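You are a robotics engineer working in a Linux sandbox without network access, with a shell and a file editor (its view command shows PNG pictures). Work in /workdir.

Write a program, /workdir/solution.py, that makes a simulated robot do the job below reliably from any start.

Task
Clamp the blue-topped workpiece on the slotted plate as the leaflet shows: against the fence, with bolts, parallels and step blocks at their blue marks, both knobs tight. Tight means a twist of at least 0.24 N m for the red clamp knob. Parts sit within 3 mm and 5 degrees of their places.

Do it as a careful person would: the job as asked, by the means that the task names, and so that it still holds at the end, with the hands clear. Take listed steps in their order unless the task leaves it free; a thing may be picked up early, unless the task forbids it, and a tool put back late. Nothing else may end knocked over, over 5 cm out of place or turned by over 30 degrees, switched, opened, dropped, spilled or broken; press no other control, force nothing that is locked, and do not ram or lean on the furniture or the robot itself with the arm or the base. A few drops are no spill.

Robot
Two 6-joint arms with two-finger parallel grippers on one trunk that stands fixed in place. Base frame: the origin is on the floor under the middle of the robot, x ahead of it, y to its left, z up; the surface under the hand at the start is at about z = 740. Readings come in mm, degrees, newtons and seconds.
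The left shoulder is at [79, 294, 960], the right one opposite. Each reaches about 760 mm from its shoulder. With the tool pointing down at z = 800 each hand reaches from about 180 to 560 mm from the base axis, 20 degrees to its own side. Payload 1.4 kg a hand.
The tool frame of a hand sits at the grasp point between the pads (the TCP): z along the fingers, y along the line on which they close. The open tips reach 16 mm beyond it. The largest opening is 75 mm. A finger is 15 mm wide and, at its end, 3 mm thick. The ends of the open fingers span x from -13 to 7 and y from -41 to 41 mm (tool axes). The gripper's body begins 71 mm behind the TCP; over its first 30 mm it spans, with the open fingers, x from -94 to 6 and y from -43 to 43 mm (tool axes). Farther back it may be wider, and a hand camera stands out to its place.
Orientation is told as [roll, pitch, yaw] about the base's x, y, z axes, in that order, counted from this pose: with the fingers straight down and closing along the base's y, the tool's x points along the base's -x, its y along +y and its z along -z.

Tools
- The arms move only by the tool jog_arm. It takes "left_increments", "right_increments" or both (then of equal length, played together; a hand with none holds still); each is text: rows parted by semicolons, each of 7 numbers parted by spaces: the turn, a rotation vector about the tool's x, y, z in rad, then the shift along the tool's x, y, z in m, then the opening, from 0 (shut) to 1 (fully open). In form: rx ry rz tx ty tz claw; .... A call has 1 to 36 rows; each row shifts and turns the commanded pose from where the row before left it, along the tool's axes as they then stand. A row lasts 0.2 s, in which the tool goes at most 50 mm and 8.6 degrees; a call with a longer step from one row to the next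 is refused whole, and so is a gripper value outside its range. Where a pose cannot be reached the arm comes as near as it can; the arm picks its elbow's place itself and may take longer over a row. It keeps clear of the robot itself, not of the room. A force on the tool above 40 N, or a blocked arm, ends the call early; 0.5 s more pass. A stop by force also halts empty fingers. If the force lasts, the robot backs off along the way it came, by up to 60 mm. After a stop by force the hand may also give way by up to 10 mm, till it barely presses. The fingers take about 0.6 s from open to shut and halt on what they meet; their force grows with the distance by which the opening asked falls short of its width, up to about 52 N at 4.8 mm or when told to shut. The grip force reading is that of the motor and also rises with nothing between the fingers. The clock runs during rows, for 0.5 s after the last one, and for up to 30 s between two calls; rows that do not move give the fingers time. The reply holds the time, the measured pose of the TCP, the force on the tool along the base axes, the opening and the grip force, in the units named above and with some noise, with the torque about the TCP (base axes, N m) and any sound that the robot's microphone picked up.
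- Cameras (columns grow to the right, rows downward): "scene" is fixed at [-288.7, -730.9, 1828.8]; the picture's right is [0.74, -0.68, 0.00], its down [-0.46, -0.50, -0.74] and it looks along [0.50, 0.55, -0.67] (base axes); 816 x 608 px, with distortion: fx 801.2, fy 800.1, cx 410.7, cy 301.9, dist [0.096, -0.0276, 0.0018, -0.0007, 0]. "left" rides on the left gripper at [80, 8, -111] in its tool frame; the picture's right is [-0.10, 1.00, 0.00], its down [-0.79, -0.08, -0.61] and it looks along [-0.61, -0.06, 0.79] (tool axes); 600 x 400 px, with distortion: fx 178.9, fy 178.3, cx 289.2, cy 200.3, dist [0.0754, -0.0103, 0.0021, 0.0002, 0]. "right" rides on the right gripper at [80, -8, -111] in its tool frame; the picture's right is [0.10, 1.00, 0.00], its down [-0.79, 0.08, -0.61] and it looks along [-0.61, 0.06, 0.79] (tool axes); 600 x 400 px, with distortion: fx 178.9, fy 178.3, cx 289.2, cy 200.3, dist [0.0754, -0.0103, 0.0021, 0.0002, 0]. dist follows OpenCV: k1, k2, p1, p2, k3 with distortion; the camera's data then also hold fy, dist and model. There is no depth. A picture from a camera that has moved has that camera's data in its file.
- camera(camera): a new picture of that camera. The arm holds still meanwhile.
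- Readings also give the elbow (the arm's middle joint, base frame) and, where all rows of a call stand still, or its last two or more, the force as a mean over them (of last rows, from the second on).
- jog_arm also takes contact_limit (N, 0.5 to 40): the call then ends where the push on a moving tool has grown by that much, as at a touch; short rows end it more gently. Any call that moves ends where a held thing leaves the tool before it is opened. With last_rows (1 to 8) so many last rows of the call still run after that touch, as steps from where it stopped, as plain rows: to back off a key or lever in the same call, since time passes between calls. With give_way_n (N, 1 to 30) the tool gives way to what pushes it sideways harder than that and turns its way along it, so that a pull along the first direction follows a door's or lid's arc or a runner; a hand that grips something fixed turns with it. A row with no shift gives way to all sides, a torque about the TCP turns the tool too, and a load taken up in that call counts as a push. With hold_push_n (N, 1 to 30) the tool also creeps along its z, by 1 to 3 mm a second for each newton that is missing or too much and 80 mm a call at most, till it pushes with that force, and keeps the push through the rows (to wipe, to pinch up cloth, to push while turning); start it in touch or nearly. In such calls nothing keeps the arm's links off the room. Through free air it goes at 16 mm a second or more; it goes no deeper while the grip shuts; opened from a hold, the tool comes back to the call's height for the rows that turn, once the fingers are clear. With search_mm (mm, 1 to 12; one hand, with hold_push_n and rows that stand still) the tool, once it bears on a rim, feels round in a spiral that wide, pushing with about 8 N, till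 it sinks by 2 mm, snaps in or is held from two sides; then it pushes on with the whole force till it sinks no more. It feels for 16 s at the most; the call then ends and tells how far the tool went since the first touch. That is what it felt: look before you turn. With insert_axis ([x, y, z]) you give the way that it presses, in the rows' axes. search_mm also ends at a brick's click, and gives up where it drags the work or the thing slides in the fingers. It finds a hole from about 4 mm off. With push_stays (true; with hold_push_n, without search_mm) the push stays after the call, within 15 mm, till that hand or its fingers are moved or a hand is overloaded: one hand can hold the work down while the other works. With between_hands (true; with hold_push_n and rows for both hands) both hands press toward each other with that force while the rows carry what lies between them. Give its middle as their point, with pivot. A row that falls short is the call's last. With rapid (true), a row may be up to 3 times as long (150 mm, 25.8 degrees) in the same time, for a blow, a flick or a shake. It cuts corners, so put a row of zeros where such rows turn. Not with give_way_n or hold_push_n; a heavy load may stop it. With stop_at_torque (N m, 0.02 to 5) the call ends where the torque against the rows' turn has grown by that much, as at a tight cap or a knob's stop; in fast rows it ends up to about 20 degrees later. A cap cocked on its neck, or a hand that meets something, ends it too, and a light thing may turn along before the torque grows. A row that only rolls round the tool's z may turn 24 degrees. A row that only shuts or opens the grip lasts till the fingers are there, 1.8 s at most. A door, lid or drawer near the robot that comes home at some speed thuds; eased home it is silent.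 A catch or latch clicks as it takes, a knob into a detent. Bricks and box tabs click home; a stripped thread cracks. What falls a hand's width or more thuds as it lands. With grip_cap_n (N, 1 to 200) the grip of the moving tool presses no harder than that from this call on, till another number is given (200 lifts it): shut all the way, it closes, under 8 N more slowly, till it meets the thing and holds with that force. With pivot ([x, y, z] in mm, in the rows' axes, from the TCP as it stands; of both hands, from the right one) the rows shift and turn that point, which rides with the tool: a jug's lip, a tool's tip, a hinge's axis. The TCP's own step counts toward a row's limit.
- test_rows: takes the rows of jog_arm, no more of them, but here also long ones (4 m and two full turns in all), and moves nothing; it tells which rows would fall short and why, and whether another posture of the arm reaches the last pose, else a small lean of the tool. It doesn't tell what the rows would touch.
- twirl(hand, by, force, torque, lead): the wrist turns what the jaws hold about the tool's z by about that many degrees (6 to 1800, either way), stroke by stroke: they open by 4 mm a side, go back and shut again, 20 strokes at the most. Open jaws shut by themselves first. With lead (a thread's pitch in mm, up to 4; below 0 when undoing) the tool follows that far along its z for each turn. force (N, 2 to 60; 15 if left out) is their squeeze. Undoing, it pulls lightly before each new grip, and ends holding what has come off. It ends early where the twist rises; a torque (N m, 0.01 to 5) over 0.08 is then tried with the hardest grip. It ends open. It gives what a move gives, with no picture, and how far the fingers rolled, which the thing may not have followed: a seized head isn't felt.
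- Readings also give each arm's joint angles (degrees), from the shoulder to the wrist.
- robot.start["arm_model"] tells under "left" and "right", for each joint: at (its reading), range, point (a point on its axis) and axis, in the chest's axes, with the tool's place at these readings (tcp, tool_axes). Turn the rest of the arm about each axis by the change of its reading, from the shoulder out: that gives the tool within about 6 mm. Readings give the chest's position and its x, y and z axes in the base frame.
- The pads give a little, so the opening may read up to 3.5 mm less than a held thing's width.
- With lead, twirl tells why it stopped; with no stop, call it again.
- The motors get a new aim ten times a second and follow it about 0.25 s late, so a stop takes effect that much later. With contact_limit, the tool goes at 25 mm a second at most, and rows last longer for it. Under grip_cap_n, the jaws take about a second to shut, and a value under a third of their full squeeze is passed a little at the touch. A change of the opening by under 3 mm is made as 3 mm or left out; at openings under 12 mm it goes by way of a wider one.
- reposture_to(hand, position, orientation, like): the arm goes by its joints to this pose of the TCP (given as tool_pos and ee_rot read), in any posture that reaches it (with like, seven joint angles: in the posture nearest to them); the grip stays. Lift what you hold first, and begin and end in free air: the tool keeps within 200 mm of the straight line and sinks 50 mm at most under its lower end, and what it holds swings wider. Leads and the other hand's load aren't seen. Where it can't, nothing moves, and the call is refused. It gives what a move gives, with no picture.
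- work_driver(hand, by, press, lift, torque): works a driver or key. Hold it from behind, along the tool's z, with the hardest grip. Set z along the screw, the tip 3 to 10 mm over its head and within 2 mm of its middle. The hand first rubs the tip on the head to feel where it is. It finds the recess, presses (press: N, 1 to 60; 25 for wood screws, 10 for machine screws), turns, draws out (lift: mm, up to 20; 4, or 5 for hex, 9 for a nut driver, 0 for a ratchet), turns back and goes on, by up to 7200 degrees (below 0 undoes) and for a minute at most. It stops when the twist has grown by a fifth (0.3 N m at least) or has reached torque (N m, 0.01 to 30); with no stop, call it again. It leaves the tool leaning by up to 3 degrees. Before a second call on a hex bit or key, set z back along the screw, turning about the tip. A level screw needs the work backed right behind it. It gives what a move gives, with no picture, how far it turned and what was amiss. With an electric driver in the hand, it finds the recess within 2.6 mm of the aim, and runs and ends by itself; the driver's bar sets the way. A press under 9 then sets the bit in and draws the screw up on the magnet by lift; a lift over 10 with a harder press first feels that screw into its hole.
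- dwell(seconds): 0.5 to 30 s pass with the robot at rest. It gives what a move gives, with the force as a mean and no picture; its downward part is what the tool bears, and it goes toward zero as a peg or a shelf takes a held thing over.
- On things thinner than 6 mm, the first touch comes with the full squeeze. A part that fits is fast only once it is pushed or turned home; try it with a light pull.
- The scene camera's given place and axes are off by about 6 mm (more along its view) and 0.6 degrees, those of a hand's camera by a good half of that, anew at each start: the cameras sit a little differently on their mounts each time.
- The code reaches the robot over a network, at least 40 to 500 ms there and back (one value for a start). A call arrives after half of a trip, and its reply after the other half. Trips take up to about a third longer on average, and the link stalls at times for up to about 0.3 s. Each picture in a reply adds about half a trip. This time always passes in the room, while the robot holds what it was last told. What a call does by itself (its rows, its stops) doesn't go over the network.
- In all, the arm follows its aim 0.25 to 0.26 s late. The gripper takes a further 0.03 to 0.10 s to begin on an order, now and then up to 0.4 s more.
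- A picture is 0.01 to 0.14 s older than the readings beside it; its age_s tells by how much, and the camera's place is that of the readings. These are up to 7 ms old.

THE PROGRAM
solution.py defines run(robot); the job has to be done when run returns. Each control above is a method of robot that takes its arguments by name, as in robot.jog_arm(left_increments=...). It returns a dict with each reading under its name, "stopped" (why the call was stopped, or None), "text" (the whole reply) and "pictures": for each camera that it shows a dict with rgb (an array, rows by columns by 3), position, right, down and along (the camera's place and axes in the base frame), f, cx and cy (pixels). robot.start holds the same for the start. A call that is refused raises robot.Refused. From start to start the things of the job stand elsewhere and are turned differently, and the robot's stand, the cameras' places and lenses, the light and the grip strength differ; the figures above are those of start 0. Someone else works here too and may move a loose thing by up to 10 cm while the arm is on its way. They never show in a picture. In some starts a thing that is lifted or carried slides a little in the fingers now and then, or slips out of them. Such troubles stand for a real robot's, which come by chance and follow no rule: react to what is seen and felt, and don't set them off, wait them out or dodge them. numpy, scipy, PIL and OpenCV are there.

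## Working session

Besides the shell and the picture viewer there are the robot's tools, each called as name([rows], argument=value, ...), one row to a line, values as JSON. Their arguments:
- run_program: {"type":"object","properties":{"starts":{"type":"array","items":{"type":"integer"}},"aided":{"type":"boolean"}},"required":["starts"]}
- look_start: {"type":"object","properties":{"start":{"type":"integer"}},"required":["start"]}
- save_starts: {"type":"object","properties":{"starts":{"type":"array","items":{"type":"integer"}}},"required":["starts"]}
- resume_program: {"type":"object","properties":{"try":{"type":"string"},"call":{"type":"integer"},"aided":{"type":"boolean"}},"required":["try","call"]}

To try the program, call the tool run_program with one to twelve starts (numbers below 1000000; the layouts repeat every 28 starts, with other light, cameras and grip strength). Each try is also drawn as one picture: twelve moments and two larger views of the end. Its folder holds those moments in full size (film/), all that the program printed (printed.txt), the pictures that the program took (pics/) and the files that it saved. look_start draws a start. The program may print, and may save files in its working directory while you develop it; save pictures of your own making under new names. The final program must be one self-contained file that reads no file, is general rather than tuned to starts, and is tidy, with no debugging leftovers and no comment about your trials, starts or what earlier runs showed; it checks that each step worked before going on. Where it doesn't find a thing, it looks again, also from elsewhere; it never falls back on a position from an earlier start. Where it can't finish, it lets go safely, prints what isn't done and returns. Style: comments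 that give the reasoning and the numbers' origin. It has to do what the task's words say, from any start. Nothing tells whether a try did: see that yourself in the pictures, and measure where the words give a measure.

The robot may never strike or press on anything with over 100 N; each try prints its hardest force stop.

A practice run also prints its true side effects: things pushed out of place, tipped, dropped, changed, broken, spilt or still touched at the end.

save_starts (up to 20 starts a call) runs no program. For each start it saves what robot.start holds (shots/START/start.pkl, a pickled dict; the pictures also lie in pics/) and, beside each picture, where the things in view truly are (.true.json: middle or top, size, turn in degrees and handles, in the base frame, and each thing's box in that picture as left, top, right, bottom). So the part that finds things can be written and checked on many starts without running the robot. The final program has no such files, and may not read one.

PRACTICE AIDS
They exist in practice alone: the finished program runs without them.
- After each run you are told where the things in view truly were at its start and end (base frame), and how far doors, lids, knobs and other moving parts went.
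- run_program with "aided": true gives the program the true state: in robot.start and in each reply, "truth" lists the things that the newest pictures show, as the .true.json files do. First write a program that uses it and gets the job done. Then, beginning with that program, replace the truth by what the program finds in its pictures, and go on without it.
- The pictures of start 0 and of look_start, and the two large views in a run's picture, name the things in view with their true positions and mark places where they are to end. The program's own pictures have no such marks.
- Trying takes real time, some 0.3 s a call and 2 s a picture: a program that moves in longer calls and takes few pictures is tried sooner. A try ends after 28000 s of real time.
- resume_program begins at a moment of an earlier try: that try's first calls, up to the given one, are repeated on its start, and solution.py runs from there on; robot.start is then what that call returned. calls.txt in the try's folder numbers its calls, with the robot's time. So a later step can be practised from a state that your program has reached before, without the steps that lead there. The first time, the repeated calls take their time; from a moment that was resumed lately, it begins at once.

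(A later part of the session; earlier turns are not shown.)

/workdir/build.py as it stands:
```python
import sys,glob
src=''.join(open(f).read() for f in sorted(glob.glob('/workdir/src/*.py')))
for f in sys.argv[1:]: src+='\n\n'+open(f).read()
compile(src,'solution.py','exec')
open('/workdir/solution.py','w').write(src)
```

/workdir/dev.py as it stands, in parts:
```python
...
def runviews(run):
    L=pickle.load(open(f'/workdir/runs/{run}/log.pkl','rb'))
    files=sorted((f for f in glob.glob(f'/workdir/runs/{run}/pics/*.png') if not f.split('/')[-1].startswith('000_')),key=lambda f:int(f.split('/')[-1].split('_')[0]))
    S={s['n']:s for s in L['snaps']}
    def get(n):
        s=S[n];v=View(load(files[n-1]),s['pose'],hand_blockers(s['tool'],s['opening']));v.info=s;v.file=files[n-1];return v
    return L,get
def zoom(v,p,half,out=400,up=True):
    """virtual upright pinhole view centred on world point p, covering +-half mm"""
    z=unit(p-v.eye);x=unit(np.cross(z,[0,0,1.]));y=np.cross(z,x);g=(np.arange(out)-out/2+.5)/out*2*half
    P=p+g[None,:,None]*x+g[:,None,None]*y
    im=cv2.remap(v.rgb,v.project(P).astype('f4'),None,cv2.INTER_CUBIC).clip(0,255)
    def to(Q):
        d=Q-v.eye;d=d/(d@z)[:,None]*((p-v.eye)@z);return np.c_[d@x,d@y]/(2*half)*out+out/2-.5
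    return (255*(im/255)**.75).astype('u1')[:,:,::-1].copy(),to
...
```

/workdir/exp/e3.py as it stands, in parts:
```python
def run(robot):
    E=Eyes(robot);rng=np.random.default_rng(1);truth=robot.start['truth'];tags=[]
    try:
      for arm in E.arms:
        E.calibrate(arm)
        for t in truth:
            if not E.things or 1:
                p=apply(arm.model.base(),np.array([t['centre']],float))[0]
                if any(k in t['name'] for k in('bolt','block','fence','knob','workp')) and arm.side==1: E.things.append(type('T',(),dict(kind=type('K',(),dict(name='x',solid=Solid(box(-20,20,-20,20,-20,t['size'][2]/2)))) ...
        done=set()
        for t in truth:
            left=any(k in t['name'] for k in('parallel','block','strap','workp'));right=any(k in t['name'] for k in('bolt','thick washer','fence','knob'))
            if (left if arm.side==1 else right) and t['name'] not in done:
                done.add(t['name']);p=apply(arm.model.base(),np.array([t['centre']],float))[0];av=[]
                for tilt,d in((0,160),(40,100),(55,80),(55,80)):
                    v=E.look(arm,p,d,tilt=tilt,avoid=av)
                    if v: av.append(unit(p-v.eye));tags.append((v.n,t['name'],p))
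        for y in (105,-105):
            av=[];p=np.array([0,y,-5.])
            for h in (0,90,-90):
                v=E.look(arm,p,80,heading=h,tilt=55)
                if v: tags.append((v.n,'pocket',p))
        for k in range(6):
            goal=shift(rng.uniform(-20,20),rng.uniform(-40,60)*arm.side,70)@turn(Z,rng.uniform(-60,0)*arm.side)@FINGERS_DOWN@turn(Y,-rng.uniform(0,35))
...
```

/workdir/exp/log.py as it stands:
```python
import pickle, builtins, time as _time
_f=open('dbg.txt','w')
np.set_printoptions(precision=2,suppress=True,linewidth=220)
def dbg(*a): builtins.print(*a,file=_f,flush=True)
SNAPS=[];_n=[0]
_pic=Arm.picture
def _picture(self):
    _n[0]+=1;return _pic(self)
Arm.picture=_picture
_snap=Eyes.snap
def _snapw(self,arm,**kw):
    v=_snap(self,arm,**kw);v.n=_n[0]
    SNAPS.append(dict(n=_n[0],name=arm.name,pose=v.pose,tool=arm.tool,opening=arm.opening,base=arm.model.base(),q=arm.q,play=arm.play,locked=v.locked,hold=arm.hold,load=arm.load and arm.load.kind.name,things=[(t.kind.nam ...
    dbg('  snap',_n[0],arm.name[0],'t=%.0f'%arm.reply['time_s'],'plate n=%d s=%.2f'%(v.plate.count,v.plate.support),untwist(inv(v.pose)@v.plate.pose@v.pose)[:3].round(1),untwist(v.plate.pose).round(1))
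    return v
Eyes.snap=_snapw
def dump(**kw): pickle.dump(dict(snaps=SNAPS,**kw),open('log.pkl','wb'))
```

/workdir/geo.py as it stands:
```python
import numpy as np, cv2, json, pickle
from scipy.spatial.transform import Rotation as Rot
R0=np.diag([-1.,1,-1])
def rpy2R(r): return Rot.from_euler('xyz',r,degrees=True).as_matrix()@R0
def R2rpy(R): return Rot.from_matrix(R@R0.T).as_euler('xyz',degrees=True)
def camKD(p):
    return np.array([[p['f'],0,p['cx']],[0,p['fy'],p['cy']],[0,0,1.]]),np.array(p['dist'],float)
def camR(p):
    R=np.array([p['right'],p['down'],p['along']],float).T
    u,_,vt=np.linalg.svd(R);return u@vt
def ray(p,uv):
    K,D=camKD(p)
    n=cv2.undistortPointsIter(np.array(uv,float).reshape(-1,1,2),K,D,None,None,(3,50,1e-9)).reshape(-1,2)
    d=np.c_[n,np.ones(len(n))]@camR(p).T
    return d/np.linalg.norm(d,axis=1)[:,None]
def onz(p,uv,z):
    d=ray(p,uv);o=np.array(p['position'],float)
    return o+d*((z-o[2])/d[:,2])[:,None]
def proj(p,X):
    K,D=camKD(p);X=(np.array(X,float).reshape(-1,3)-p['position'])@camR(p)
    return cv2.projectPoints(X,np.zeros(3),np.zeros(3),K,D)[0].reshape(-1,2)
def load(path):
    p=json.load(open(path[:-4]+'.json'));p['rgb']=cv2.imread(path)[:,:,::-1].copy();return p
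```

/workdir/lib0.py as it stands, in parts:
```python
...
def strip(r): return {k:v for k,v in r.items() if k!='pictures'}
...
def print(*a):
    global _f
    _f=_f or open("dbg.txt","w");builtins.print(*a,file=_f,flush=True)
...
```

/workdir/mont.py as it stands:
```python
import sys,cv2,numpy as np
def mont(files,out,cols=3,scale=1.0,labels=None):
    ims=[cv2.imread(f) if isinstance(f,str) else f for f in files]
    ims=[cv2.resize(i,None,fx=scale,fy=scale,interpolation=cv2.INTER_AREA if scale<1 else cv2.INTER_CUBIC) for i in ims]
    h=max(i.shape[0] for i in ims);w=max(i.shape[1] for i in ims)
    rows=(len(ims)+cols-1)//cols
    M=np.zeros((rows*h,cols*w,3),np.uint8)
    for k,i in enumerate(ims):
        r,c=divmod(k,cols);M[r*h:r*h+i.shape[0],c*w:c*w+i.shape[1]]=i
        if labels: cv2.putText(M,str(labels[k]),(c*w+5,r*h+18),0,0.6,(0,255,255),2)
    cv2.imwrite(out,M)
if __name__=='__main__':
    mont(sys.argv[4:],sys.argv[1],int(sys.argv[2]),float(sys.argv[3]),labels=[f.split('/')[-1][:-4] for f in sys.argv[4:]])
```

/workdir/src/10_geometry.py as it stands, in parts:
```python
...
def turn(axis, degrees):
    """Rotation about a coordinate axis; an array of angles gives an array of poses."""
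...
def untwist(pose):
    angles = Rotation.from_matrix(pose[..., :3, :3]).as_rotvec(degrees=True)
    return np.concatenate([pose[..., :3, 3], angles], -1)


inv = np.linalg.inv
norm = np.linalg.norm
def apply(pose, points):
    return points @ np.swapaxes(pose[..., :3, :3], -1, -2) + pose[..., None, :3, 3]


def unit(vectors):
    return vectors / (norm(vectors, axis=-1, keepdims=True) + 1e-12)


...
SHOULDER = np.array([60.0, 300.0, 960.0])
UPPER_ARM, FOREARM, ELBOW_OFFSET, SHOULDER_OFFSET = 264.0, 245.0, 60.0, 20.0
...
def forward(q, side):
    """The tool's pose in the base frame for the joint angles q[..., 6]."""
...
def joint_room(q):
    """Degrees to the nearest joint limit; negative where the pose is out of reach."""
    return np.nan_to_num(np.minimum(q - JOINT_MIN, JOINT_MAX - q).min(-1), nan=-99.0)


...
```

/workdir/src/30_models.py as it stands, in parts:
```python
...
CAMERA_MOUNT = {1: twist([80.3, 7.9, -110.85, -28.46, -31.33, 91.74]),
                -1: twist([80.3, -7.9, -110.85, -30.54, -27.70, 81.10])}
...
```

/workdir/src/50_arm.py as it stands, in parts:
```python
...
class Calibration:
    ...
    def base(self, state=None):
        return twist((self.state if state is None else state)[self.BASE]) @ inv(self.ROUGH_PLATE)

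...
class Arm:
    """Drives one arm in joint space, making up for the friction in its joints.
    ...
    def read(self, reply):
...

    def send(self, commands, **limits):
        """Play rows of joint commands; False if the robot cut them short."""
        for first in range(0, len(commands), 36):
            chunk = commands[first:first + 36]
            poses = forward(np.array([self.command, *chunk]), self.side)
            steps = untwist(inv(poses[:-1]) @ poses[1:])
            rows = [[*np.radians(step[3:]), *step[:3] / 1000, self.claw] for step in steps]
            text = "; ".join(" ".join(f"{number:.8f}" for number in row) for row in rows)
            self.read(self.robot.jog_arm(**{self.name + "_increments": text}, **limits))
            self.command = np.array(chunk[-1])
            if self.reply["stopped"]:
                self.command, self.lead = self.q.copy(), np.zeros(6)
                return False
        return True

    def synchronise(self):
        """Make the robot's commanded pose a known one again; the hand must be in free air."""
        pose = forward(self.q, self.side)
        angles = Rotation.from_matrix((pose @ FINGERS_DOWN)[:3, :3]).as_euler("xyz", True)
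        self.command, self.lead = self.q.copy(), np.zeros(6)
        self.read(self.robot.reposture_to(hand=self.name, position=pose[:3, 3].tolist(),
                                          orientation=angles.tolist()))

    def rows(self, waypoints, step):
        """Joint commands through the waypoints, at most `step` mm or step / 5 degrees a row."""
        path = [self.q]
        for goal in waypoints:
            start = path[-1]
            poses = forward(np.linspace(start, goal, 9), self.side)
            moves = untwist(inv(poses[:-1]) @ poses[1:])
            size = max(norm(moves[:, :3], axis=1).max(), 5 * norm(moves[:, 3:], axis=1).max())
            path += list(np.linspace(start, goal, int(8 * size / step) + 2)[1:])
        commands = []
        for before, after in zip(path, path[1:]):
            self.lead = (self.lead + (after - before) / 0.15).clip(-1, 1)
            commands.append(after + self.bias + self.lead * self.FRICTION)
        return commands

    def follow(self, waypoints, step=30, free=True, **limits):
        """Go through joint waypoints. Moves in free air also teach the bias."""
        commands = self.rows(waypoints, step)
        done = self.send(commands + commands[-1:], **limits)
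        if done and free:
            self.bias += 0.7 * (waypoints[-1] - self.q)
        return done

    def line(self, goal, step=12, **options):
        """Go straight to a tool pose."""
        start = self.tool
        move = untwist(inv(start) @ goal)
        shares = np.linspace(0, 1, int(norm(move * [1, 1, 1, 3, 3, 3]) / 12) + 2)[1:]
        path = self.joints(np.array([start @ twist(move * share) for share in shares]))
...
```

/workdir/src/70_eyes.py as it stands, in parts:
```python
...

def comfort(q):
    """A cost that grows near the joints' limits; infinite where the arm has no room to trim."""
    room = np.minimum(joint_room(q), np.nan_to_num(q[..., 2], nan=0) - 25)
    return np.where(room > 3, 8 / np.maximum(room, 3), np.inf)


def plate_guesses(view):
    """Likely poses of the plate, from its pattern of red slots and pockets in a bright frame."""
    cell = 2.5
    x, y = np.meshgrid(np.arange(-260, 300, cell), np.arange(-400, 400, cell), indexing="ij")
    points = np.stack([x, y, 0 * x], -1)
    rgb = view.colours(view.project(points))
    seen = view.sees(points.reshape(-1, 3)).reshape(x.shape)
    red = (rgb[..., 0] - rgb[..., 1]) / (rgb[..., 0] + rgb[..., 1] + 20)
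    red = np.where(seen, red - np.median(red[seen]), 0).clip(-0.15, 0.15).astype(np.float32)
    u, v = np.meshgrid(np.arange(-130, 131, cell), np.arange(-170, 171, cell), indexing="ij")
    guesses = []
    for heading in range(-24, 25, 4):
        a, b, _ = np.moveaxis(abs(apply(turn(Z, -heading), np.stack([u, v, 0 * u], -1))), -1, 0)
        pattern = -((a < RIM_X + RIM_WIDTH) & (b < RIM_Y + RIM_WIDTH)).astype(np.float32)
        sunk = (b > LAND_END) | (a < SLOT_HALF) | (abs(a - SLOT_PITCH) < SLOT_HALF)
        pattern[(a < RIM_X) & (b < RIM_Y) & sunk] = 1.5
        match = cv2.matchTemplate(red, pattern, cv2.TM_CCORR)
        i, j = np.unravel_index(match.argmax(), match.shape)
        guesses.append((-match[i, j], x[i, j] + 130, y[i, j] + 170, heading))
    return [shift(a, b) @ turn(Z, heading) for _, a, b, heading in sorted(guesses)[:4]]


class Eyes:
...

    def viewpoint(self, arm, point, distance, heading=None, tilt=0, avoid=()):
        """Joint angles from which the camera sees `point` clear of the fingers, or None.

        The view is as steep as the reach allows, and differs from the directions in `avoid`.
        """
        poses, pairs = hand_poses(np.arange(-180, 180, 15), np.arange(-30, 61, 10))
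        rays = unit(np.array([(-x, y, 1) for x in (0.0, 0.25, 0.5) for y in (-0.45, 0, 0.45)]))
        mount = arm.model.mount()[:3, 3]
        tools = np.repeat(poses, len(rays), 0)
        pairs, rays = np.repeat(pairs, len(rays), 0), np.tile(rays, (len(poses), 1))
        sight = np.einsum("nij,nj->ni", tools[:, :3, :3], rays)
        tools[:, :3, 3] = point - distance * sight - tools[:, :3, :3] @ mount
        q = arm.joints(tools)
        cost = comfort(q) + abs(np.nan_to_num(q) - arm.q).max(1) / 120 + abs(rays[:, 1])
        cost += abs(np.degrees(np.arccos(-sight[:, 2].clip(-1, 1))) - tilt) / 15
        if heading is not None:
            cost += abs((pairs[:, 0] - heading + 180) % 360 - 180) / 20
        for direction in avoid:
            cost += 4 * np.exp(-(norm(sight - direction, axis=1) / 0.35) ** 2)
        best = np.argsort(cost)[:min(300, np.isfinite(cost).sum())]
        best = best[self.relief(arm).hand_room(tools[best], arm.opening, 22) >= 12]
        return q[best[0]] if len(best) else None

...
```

```bash
cd /workdir && python - <<'E'
s=open('src/70_eyes.py').read()
a=s.index("def comfort");b=s.index("def plate_guesses")
s=s[:a]+'''def comfort(q):
    """A cost that grows near the joints' limits; infinite where the arm has no room to trim,
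    is nearly straight, or brings the hand's camera close to its own foot or upper arm."""
    room = np.minimum(joint_room(q), np.nan_to_num(q[..., 2], nan=0) - 25)
    q = np.nan_to_num(q) * [0, 1, 1, 1, 1, 1]
    camera = (forward(q, 1) @ CAMERA_MOUNT[1])[..., :3, 3] - SHOULDER - [SHOULDER_OFFSET, 0, 0]
    upper_arm = turn(Y, q[..., 1])[..., :3, 2]
    nearest = upper_arm * (camera * upper_arm).sum(-1, keepdims=True).clip(-60, UPPER_ARM)
    return np.where((room > 3) & (norm(camera - nearest, axis=-1) > 95),
                    8 / np.maximum(room, 3), np.inf)


'''+s[b:]
s=s.replace("def viewpoint(self, arm, point, distance, heading=None, tilt=0, avoid=()):","def viewpoint(self, arm, point, distance, radius=40, heading=None, tilt=0, avoid=()):")
s=s.replace("""        rays = unit(np.array([(-x, y, 1) for x in (0.0, 0.25, 0.5) for y in (-0.45, 0, 0.45)]))
""","""        # Between the picture's upper edge and the fingertips there are 44 degrees of free sight.
        half = min(np.degrees(np.arctan(radius / distance)), 21)
        down = np.tan(np.radians(np.linspace(half - 8, 34 - half, 3)))
        rays = unit(np.array([(-x, y, 1) for x in down for y in (-0.45, 0, 0.45)]))
""")
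open('src/70_eyes.py','w').write(s)
s=open('src/50_arm.py').read()
s=s.replace("""        if done and free:
            self.bias += 0.7 * (waypoints[-1] - self.q)
        return done
""","""        if done and free:
            miss = waypoints[-1] - self.q
            if abs(miss).max() > 4:
                # The robot has cut a row short to keep clear of itself.
                self.synchronise()
                return False
            self.bias += 0.7 * miss
        return done
""")
open('src/50_arm.py','w').write(s)
E
cat >> exp/log.py <<'E'
_send=Arm.send
def _sendw(self,commands,**kw):
    ok=_send(self,commands,**kw);extra=[l for l in self.reply['text'].split('\n') if not l.startswith(('left_','right_','time_s','chest')) and l.strip()]
    if not ok or extra or abs(self.q-commands[-1]).max()>4: dbg('  !! send',self.name,ok,self.reply['stopped'],(self.q-commands[-1]),self.q,extra,self.reply[self.name+'_force'],'t=%.0f'%self.reply['time_s'])
    return ok
Arm.send=_sendw
E
sed -i 's/v=E.look(arm,p,d,tilt=tilt,avoid=av)/v=E.look(arm,p,d,tilt=tilt,avoid=av,radius=max(t["size"])*.5)/' exp/e3.py; python build.py exp/log.py exp/e3.py
```

```text
(no output)
```

run_program(starts=[2], aided=true)

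```text
start 2: the program crashed; ended at 42 s after 27 calls; force stops 0; side effects: none; picture: runs/014_start2/film.png
truly, at the start (base frame, mm): stop fence middle [494.0, -191.0, 769.0], turned -97.0 degrees; blue-topped workpiece middle [299.0, 210.0, 750.0], turned -100.0 degrees; slot bolt middle [567.0, -158.0, 787.0], turned -74.0 degrees; short parallel middle [378.0, 260.0, 748.0], turned -23.0 degrees; tall step block middle [597.0, 235.0, 762.0], turned -172.0 degrees; strap clamp middle [489.0, 231.0, 745.0], turned 179.0 degrees; thick washer middle [422.0, -198.0, 759.0], turned -74.0 degrees; slot bolt middle [585.0, -223.0, 787.0], turned -74.0 degrees; short parallel middle [483.0, 313.0, 748.0], turned 91.0 degrees; tall step block middle [649.0, 330.0, 762.0], turned -121.0 degrees; strap clamp middle [570.0, 319.0, 745.0], turned -136.0 degrees; thick washer middle [440.0, -264.0, 759.0], turned -74.0 degrees; red clamp knob middle [339.0, -68.0, 750.0], turned 119.0 degrees; red clamp knob middle [386.0, -243.0, 758.0], turned 121.0 degrees; short gib strip middle [323.0, -486.0, 751.0], turned 0.0 degrees; long gib strip middle [373.0, -498.0, 751.0], turned 0.0 degrees
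truly, at the end (base frame, mm): stop fence middle [494.0, -191.0, 769.0], turned -97.0 degrees; blue-topped workpiece middle [299.0, 210.0, 750.0], turned -100.0 degrees; slot bolt middle [567.0, -158.0, 787.0], turned -74.0 degrees; short parallel middle [378.0, 260.0, 748.0], turned -23.0 degrees; tall step block middle [597.0, 235.0, 762.0], turned -172.0 degrees; strap clamp middle [489.0, 231.0, 745.0], turned 179.0 degrees; thick washer middle [422.0, -198.0, 759.0], turned -74.0 degrees; slot bolt middle [585.0, -223.0, 787.0], turned -74.0 degrees; short parallel middle [483.0, 313.0, 748.0], turned 91.0 degrees; tall step block middle [649.0, 330.0, 762.0], turned -121.0 degrees; strap clamp middle [570.0, 319.0, 745.0], turned -136.0 degrees; thick washer middle [440.0, -264.0, 759.0], turned -74.0 degrees; red clamp knob middle [339.0, -68.0, 750.0], turned 119.0 degrees; red clamp knob middle [386.0, -243.0, 758.0], turned 121.0 degrees; short gib strip middle [323.0, -486.0, 751.0], turned 0.0 degrees; long gib strip middle [373.0, -498.0, 751.0], turned 0.0 degrees
Traceback (most recent call last):
  File "solution.py", line 1013, in run
    v=E.look(arm,p,d,tilt=tilt,avoid=av,radius=max(t["size"])*.5)
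  File "solution.py", line 940, in look
    self.travel(arm, q)
    ~~~~~~~~~~~^^^^^^^^
  File "solution.py", line 908, in travel
    return arm.follow([*tops, goal] if rise else [goal], 34)
           ~~~~~~~~~~^^^^^^^^^^^^^^^^^^^^^^^^^^^^^^^^^^^^^^^
  File "solution.py", line 656, in follow
    done = self.send(commands + commands[-1:], **limits)
  File "solution.py", line 992, in _sendw
    ok=_send(self,commands,**kw);extra=[l for l in self.reply['text'].split('\n') if not l.startswith(('left_','right_','time_s','chest')) and l.strip()]
  File "solution.py", line 623, in send
    self.read(self.robot.jog_arm(**{self.name + "_increments": text}, **limits))
              ~~~~~~~~~~~~~~~~~~^^^^^^^^^^^^^^^^^^^^^^^^^^^^^^^^^^^^^^^^^^^^^^^
Refused: row 2 steps farther than a row can; nothing moved
```

```bash
cd /workdir && grep -v snap runs/014_start2/dbg.txt | cut -c1-220 | head -70; python - <<'E'
from dev import *
L,get=runviews('014_start2')
T=[t for t in L['tags'] if t[1]!='pocket'];print([(t[0],t[1][-8:]) for t in L['tags']])
mont([zoom(get(n),p,48 if not('wash' in name or 'knob' in name) else 26,240)[0] for n,name,p in T],'tmp/m.png',8,labels=[t[0] for t in T])
E
```

```text
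  !! send right True None [ 0.47  0.46 -0.26  0.15  0.77  0.37] [-34.8   -0.3  100.19  74.7   90.39 -30.  ] ["right joints allow a turn about the tool's z of: [160.0, -90.0]"] [3.1, -1.0, 2.4] t=1
  !! send left True None [-0.05 -0.5   0.8   0.1  -0.13 -0.21] [28.65 19.01 86.42 74.82 89.49 28.59] ["left joints allow a turn about the tool's z of: [150.0, -90.0]"] [-3.6, 2.4, -1.7] t=5
  !! send left True None [-0.01 -0.02 -0.02  0.09 -0.01 -0.08] [28.64 18.99 86.4  74.91 89.48 28.51] ["left joints allow a turn about the tool's z of: [150.0, -90.0]"] [-0.3, 0.6, -0.6] t=7
  !! send left True None [-0.01 -0.02 -0.02  0.09 -0.01 -0.08] [28.64 18.99 86.4  74.91 89.48 28.51] ["left joints allow a turn about the tool's z of: [150.0, -90.0]"] [-1.1, -0.1, -0.4] t=9
  !! send left True None [-0.2  -0.68  0.46 -0.11 -0.52 -0.55] [32.79 41.91 52.   66.3  99.2  37.59] ["left joints allow a turn about the tool's z of: [160.0, -80.0]"] [-6.0, 6.2, -3.5] t=13
  !! send left True None [-0.1   1.13 -0.6   0.7   0.69  0.67] [34.37 34.71 79.72 53.7  88.59 11.31] ["left joints allow a turn about the tool's z of: [130.0, -110.0]"] [5.3, -3.9, -0.3] t=16
  !! send left True None [-0.26 -0.79  0.85 -0.51  0.26  0.44] [ 34.6   40.3   64.34  54.24  78.61 -17.48] ["left joints allow a turn about the tool's z of: [100.0, -140.0]"] [-5.9, 4.2, -1.2] t=18
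  !! send left True None [ 0.18 -0.64  0.58 -0.53 -0.75 -0.53] [ 31.67  44.99  58.2   64.5  104.4   66.61] ["left joints allow a turn about the tool's z of: [190.0, -50.0]"] [-10.8, 7.4, -3.5] t=23
  !! send left True None [-0.21  0.81 -0.3   0.39  0.43  0.35] [ 37.67  25.1  108.04  16.12  99.12  26.8 ] ["left joints allow a turn about the tool's z of: [150.0, -90.0]"] [4.1, -3.0, -0.5] t=26
  !! send left True None [ 0.18 -0.45 -0.65 -0.09  0.37 -0.47] [  5.6   28.91 111.29  37.79  87.21  42.29] ["left joints allow a turn about the tool's z of: [170.0, -70.0]"] [-0.3, -0.3, 2.0] t=30
  !! send left True None [-0.24  0.78 -0.6   0.73 -0.46 -0.16] [ 24.29  14.21 142.45   4.93 124.32  71.09] ["left joints allow a turn about the tool's z of: [200.0, -40.0]"] [3.0, -1.1, -0.6] t=33
  !! send left True None [ 0.5  -0.57 -0.32  0.39  0.69  0.59] [ 23.4    9.01 156.31 -27.5   93.3   13.01] ["left joints allow a turn about the tool's z of: [140.0, -110.0]"] [-0.4, 0.5, 2.8] t=37
  !! send left True None [ 0.3  -0.37  0.67 -0.89  0.5   0.67] [ 15.71  10.3  150.38  -6.82  53.9  -45.  ] ["left joints allow a turn about the tool's z of: [70.0, -180.0]"] [-5.1, -0.9, 0.8] t=41
[(9, 'orkpiece'), (10, 'orkpiece'), (11, 'orkpiece'), (12, 'orkpiece')]
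```

View /workdir/tmp/m.png

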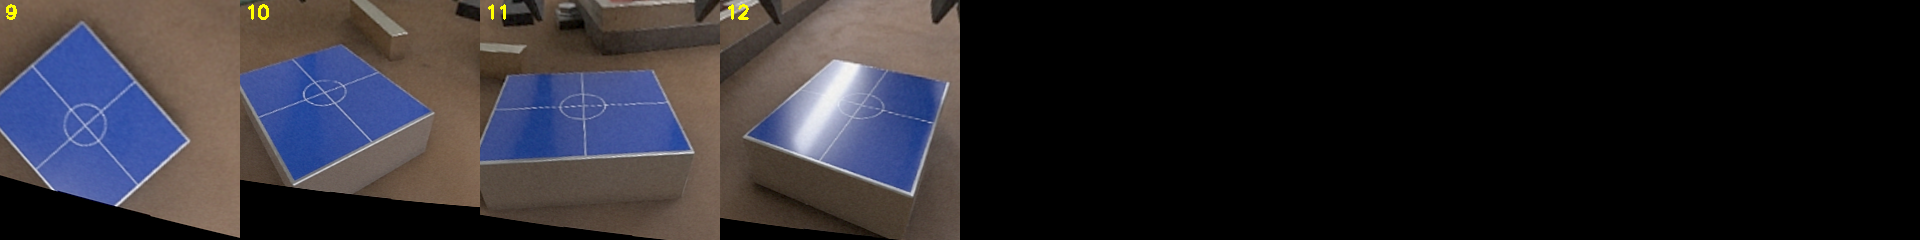

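```bash
cd /workdir && python - <<'E'
s=open('src/50_arm.py').read()
a=s.index("    def send(");b=s.index("            rows = [[*np.radians")
s=s[:a]+'''    def steps(self, path):
        poses = forward(np.array(path), self.side)
        return untwist(inv(poses[:-1]) @ poses[1:])

    def send(self, commands, **limits):
        """Play rows of joint commands; False if the robot cut them short."""
        path = [self.command]
        for command, step in zip(commands, self.steps([self.command, *commands])):
            # A row may go 50 mm and 8.6 degrees.
            parts = int(max(norm(step[:3]) / 46, norm(step[3:]) / 8)) + 1
            path += list(np.linspace(path[-1], command, parts + 1)[1:])
        for first in range(1, len(path), 36):
            chunk = path[first:first + 36]
            steps = self.steps([self.command, *chunk])
'''+s[b:]
s=s.replace("""            poses = forward(np.linspace(start, goal, 9), self.side)
            moves = untwist(inv(poses[:-1]) @ poses[1:])
""","""            moves = self.steps(np.linspace(start, goal, 9))
""")
open('src/50_arm.py','w').write(s)
E
sed -i "s/('left_','right_','time_s','chest')/('left_','right_','time_s','chest','left joints allow','right joints allow')/" exp/log.py
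sed -i 's/np.linspace(half - 8, 34 - half, 3)/np.linspace(half - 5, 35 - half, 3)/' src/70_eyes.py
python - <<'E'
s=open('/workdir/exp/e3.py').read()
s=s.replace("apply(arm.model.base(),np.array([t['centre']],float))[0]","np.array(t['centre'])-[450,-10,772]")
open('/workdir/exp/e3.py','w').write(s)
import sys;sys.path.insert(0,'/workdir')
from dev import *
L,get=runviews('014_start2');print(untwist(inv(L['snaps'][-1]['base'])))
v=get(9);print(L['tags'][0])
E
```

```text
[442.25  51.22 772.01  -0.06   0.21   0.9 ]
(9, 'blue-topped workpiece', array([-140.64,  161.36,  -24.13]))
```

```bash
cd /workdir && sed -i 's/\[450,-10,772\]/[450,40,772]/g' exp/e3.py && python build.py exp/log.py exp/e3.py
```

```text
(no output)
```

run_program(starts=[2], aided=true)

```text
start 2: the program ran to its end; ended at 336 s after 200 calls; force stops 0; side effects: none; picture: runs/015_start2/film.png
truly, at the start (base frame, mm): stop fence middle [494.0, -191.0, 769.0], turned -97.0 degrees; blue-topped workpiece middle [299.0, 210.0, 750.0], turned -100.0 degrees; slot bolt middle [567.0, -158.0, 787.0], turned -74.0 degrees; short parallel middle [378.0, 260.0, 748.0], turned -23.0 degrees; tall step block middle [597.0, 235.0, 762.0], turned -172.0 degrees; strap clamp middle [489.0, 231.0, 745.0], turned 179.0 degrees; thick washer middle [422.0, -198.0, 759.0], turned -74.0 degrees; slot bolt middle [585.0, -223.0, 787.0], turned -74.0 degrees; short parallel middle [483.0, 313.0, 748.0], turned 91.0 degrees; tall step block middle [649.0, 330.0, 762.0], turned -121.0 degrees; strap clamp middle [570.0, 319.0, 745.0], turned -136.0 degrees; thick washer middle [440.0, -264.0, 759.0], turned -74.0 degrees; red clamp knob middle [339.0, -68.0, 750.0], turned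 119.0 degrees; red clamp knob middle [386.0, -243.0, 758.0], turned 121.0 degrees; short gib strip middle [323.0, -486.0, 751.0], turned 0.0 degrees; long gib strip middle [373.0, -498.0, 751.0], turned 0.0 degrees
truly, at the end (base frame, mm): stop fence middle [494.0, -191.0, 769.0], turned -97.0 degrees; blue-topped workpiece middle [299.0, 210.0, 750.0], turned -100.0 degrees; slot bolt middle [567.0, -158.0, 787.0], turned -74.0 degrees; short parallel middle [378.0, 260.0, 748.0], turned -23.0 degrees; tall step block middle [597.0, 235.0, 762.0], turned -172.0 degrees; strap clamp middle [489.0, 231.0, 745.0], turned 179.0 degrees; thick washer middle [422.0, -198.0, 759.0], turned -74.0 degrees; slot bolt middle [585.0, -223.0, 787.0], turned -74.0 degrees; short parallel middle [483.0, 313.0, 748.0], turned 91.0 degrees; tall step block middle [649.0, 330.0, 762.0], turned -121.0 degrees; strap clamp middle [570.0, 319.0, 745.0], turned -136.0 degrees; thick washer middle [440.0, -264.0, 759.0], turned -74.0 degrees; red clamp knob middle [339.0, -68.0, 750.0], turned 119.0 degrees; red clamp knob middle [386.0, -243.0, 758.0], turned 121.0 degrees; clamping kit board middle [470.0, -220.0, 752.0], turned -74.0 degrees; milling setup leaflet middle [747.0, 40.0, 873.0], turned -90.0 degrees
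```

```bash
cd /workdir && grep -v snap runs/015_start2/dbg.txt | cut -c1-120 | head -70; python - <<'E'
from dev import *
L,get=runviews('015_start2')
T=[t for t in L['tags'] if t[1]!='pocket'];print([(t[0],t[1][-8:]) for t in L['tags']])
mont([zoom(get(n),p,48 if not('wash' in name or 'knob' in name) else 26,240)[0] for n,name,p in T],'tmp/m.png',8,labels=[t[0] for t in T])
E
```

```text
  !! send left True None [  0.41 -18.97  -0.26  18.89   0.69   0.66] [ 24.46 -11.02 158.09  -6.4  103.33  25.9 ] ["left 
start [ 0.34 -1.3  -3.56 -0.12  0.14 -0.03] [ 0.18  0.25  0.07 -0.44 -0.02  0.15] [ 23.41  24.2  111.01  11.82  72.8  -1
    m [ 1.68 -0.47 -1.15  0.23  0.05  0.2 ]
    m [ 1.93 -0.61  0.53  0.15 -0.15  0.2 ]
    m [ 0.49 -0.09  0.7   0.22  0.25  0.37]
    m [-0.81  0.46 -0.19  0.33  0.57  0.56]
    m [-0.32  0.18 -0.06  0.3   0.49  0.55]
end [-0.25  0.12 -0.29  0.32  0.47  0.53]
start [-0.72  0.74  1.61  0.15  0.28  0.24] [ 0.04  0.39 -0.74  0.22  0.    0.15] [33.12 40.96 79.54 43.65 92.68 28.97]
    m [-0.83  0.47 -2.27 -0.07  0.18  0.23]
    m [-0.1   0.    1.37 -0.32 -0.21  0.23]
end [-0.24  0.21  1.02 -0.27 -0.19  0.26]
start [ 1.12  1.92  1.    0.12 -0.26 -0.33] [-0.1   0.21 -0.17 -0.22 -0.07 -0.11] [37.29 44.2  74.45 41.19 94.41 28.12]
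    m [-0.33  1.66  0.97 -0.12  0.2   0.38]
    m [-0.7   0.09  1.06 -0.6   0.35  0.25]
    m [-1.06 -0.28  1.03 -0.7   0.44 -0.01]
    m [-0.04 -0.52  1.48 -0.81  0.09  0.09]
    m [-0.33  0.1   0.16 -0.64  0.16 -0.23]
end [-0.21  0.54  0.59 -0.55  0.06 -0.17]
start [-0.08  0.76  2.25 -0.23 -0.09 -0.04] [-0.01 -0.06  0.16 -0.26 -0.04 -0.08] [29.24 35.39 89.23 37.08 83.88 -5.35]
    m [ 1.42 -1.2   2.2  -0.37 -0.07  0.53]
    m [-0.03 -0.18  0.46 -0.03  0.33  0.42]
end [-0.05  0.03  0.28  0.06  0.32  0.46]
start [-0.41 -1.2  -1.83  0.28  0.01 -0.08] [ 0.07  0.15 -0.31 -0.1   0.1   0.05] [34.38 44.62 73.05 50.63 85.05 -6.32]
    m [-0.54 -0.7   0.75  0.13 -0.21 -0.09]
    m [-1.85  0.89  0.19  0.42 -0.09 -0.05]
    m [-1.11  0.36 -0.12  0.28 -0.23 -0.1 ]
    m [-0.31  0.69  0.04  0.37 -0.44 -0.25]
    m [ 0.56 -0.06  0.1   0.19 -0.65 -0.17]
    m [ 0.68 -0.7  -0.45  0.04 -0.69  0.13]
    m [-0.23  0.25 -0.41  0.28 -0.46  0.17]
end [ 0.33  0.63 -0.21  0.33 -0.57  0.29]
start [ 2.47  1.27  2.05 -0.21 -0.25  0.43] [ 0.03 -0.01  0.24 -0.19  0.07  0.09] [ 34.21  30.29 102.45  10.19  89.31   
    m [ 1.81 -1.29  1.69 -0.46  0.06 -0.16]
    m [ 0.05 -0.67  0.9  -0.27  0.51 -0.36]
    m [ 0.28 -0.3   0.58 -0.14  0.47 -0.3 ]
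end [ 0.22 -0.32  0.69 -0.12  0.46 -0.32]
start [ 2.38  1.77  0.11  0.62 -0.07 -0.07] [-0.14  0.06 -0.58 -0.11 -0.03 -0.28] [35.69 64.66 37.01 77.75 90.13  5.34]
    m [-0.55  0.   -0.14  0.24  0.45 -0.07]
    m [-1.66 -1.2   0.31 -0.23  0.7  -0.03]
    m [ 0.53  0.51 -0.03  0.15  0.08 -0.01]
    m [0.09 0.43 6.15 0.19 0.1  0.1 ]
    m [-0.62  0.51  1.14  0.05  0.17  0.08]
    m [-0.19  0.74  0.88  0.14  0.03  0.16]
    m [ 0.11  0.17 -0.34 -0.13  0.06  0.17]
end [-0.3   0.26  0.26 -0.03  0.03  0.18]
start [-1.46  1.    2.45  0.08 -0.15  0.2 ] [ 0.   -0.36 -0.16  0.12  0.01 -0.21] [37.87 39.85 86.25 25.76 97.25 11.7 ]
    m [-0.21 -0.07 -1.07 -0.26  0.05  0.08]
end [-1.17 -0.45 -1.15 -0.31  0.12  0.22]
start [-4.68 -5.25 -9.17 -0.82  1.32 -0.21] [-0.05 -0.7   0.95 -0.61 -0.1  -0.17] [35.58 65.27 35.4  73.8  91.27  9.8 ]
    m [-0.31 -1.68 -2.62  0.13  0.17 -0.23]
    m [ 0.09  0.13 -1.68  0.49  0.   -0.3 ]
    m [ 1.65  1.47  0.83  1.04 -0.84 -0.08]
    m [-0.38  0.32  2.84  0.84 -0.41  0.  ]
    m [ 2.01  1.69  4.27  1.02 -0.75  0.4 ]
    m [-0.62 -0.14  2.68  0.44  0.02  0.42]
    m [ 0.91  1.04 -0.06  0.62 -0.21  0.43]
    m [-0.37 -0.01 -2.3   0.23  0.3   0.54]
end [ 2.19  2.29  1.3   0.91 -0.5   0.55]
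start [ 8.66  7.59 13.95  1.1  -1.74  0.07] [ 0.03 -0.21 -0.78  0.23  0.13 -0.05] [38.83 49.65 67.01 40.29 93.77  7.64]
    m [-3.69 -2.51 -4.4  -1.28  1.23  0.33]
    m [-3.04 -2.23 -3.53 -1.11  1.12  0.34]
    m [-0.25 -0.3  -2.48 -0.65  0.4   0.54]
    m [ 0.33  0.37 -2.17 -0.42  0.28  0.33]
    m [ 0.04  0.2  -0.55 -0.36  0.21  0.37]
end [-1.26 -0.57 -1.7  -0.47  0.41  0.43]
[(9, 'orkpiece'), (10, 'orkpiece'), (11, 'orkpiece'), (12, 'orkpiece'), (13, 'parallel'), (14, 'parallel'), (15, 'parallel'), (16, 'parallel'), (17, 'ep block'), (18, 'ep block'), (19, 'ep block'), (20, 'ep block'), (21, 'ap clamp'), (22, 'ap clamp'), (23, 'ap clamp'), (24, 'ap clamp'), (25, 'pocket'), (26, 'pocket'), (27, 'pocket'), (28, 'pocket'), (29, 'pocket'), (30, 'pocket'), (51, 'op fence'), (52, 'op fence'), (53, 'op fence'), (54, 'op fence'), (55, 'lot bolt'), (56, 'lot bolt'), (57, 'lot bolt'), (58, 'lot bolt'), (59, 'k washer'), (60, 'k washer'), (61, 'k washer'), (62, 'k washer'), (63, 'amp knob'), (64, 'amp knob'), (65, 'amp knob'), (66, 'amp knob'), (67, 'pocket'), (68, 'pocket'), (69, 'pocket'), (70, 'pocket'), (71, 'pocket'), (72, 'pocket')]
```

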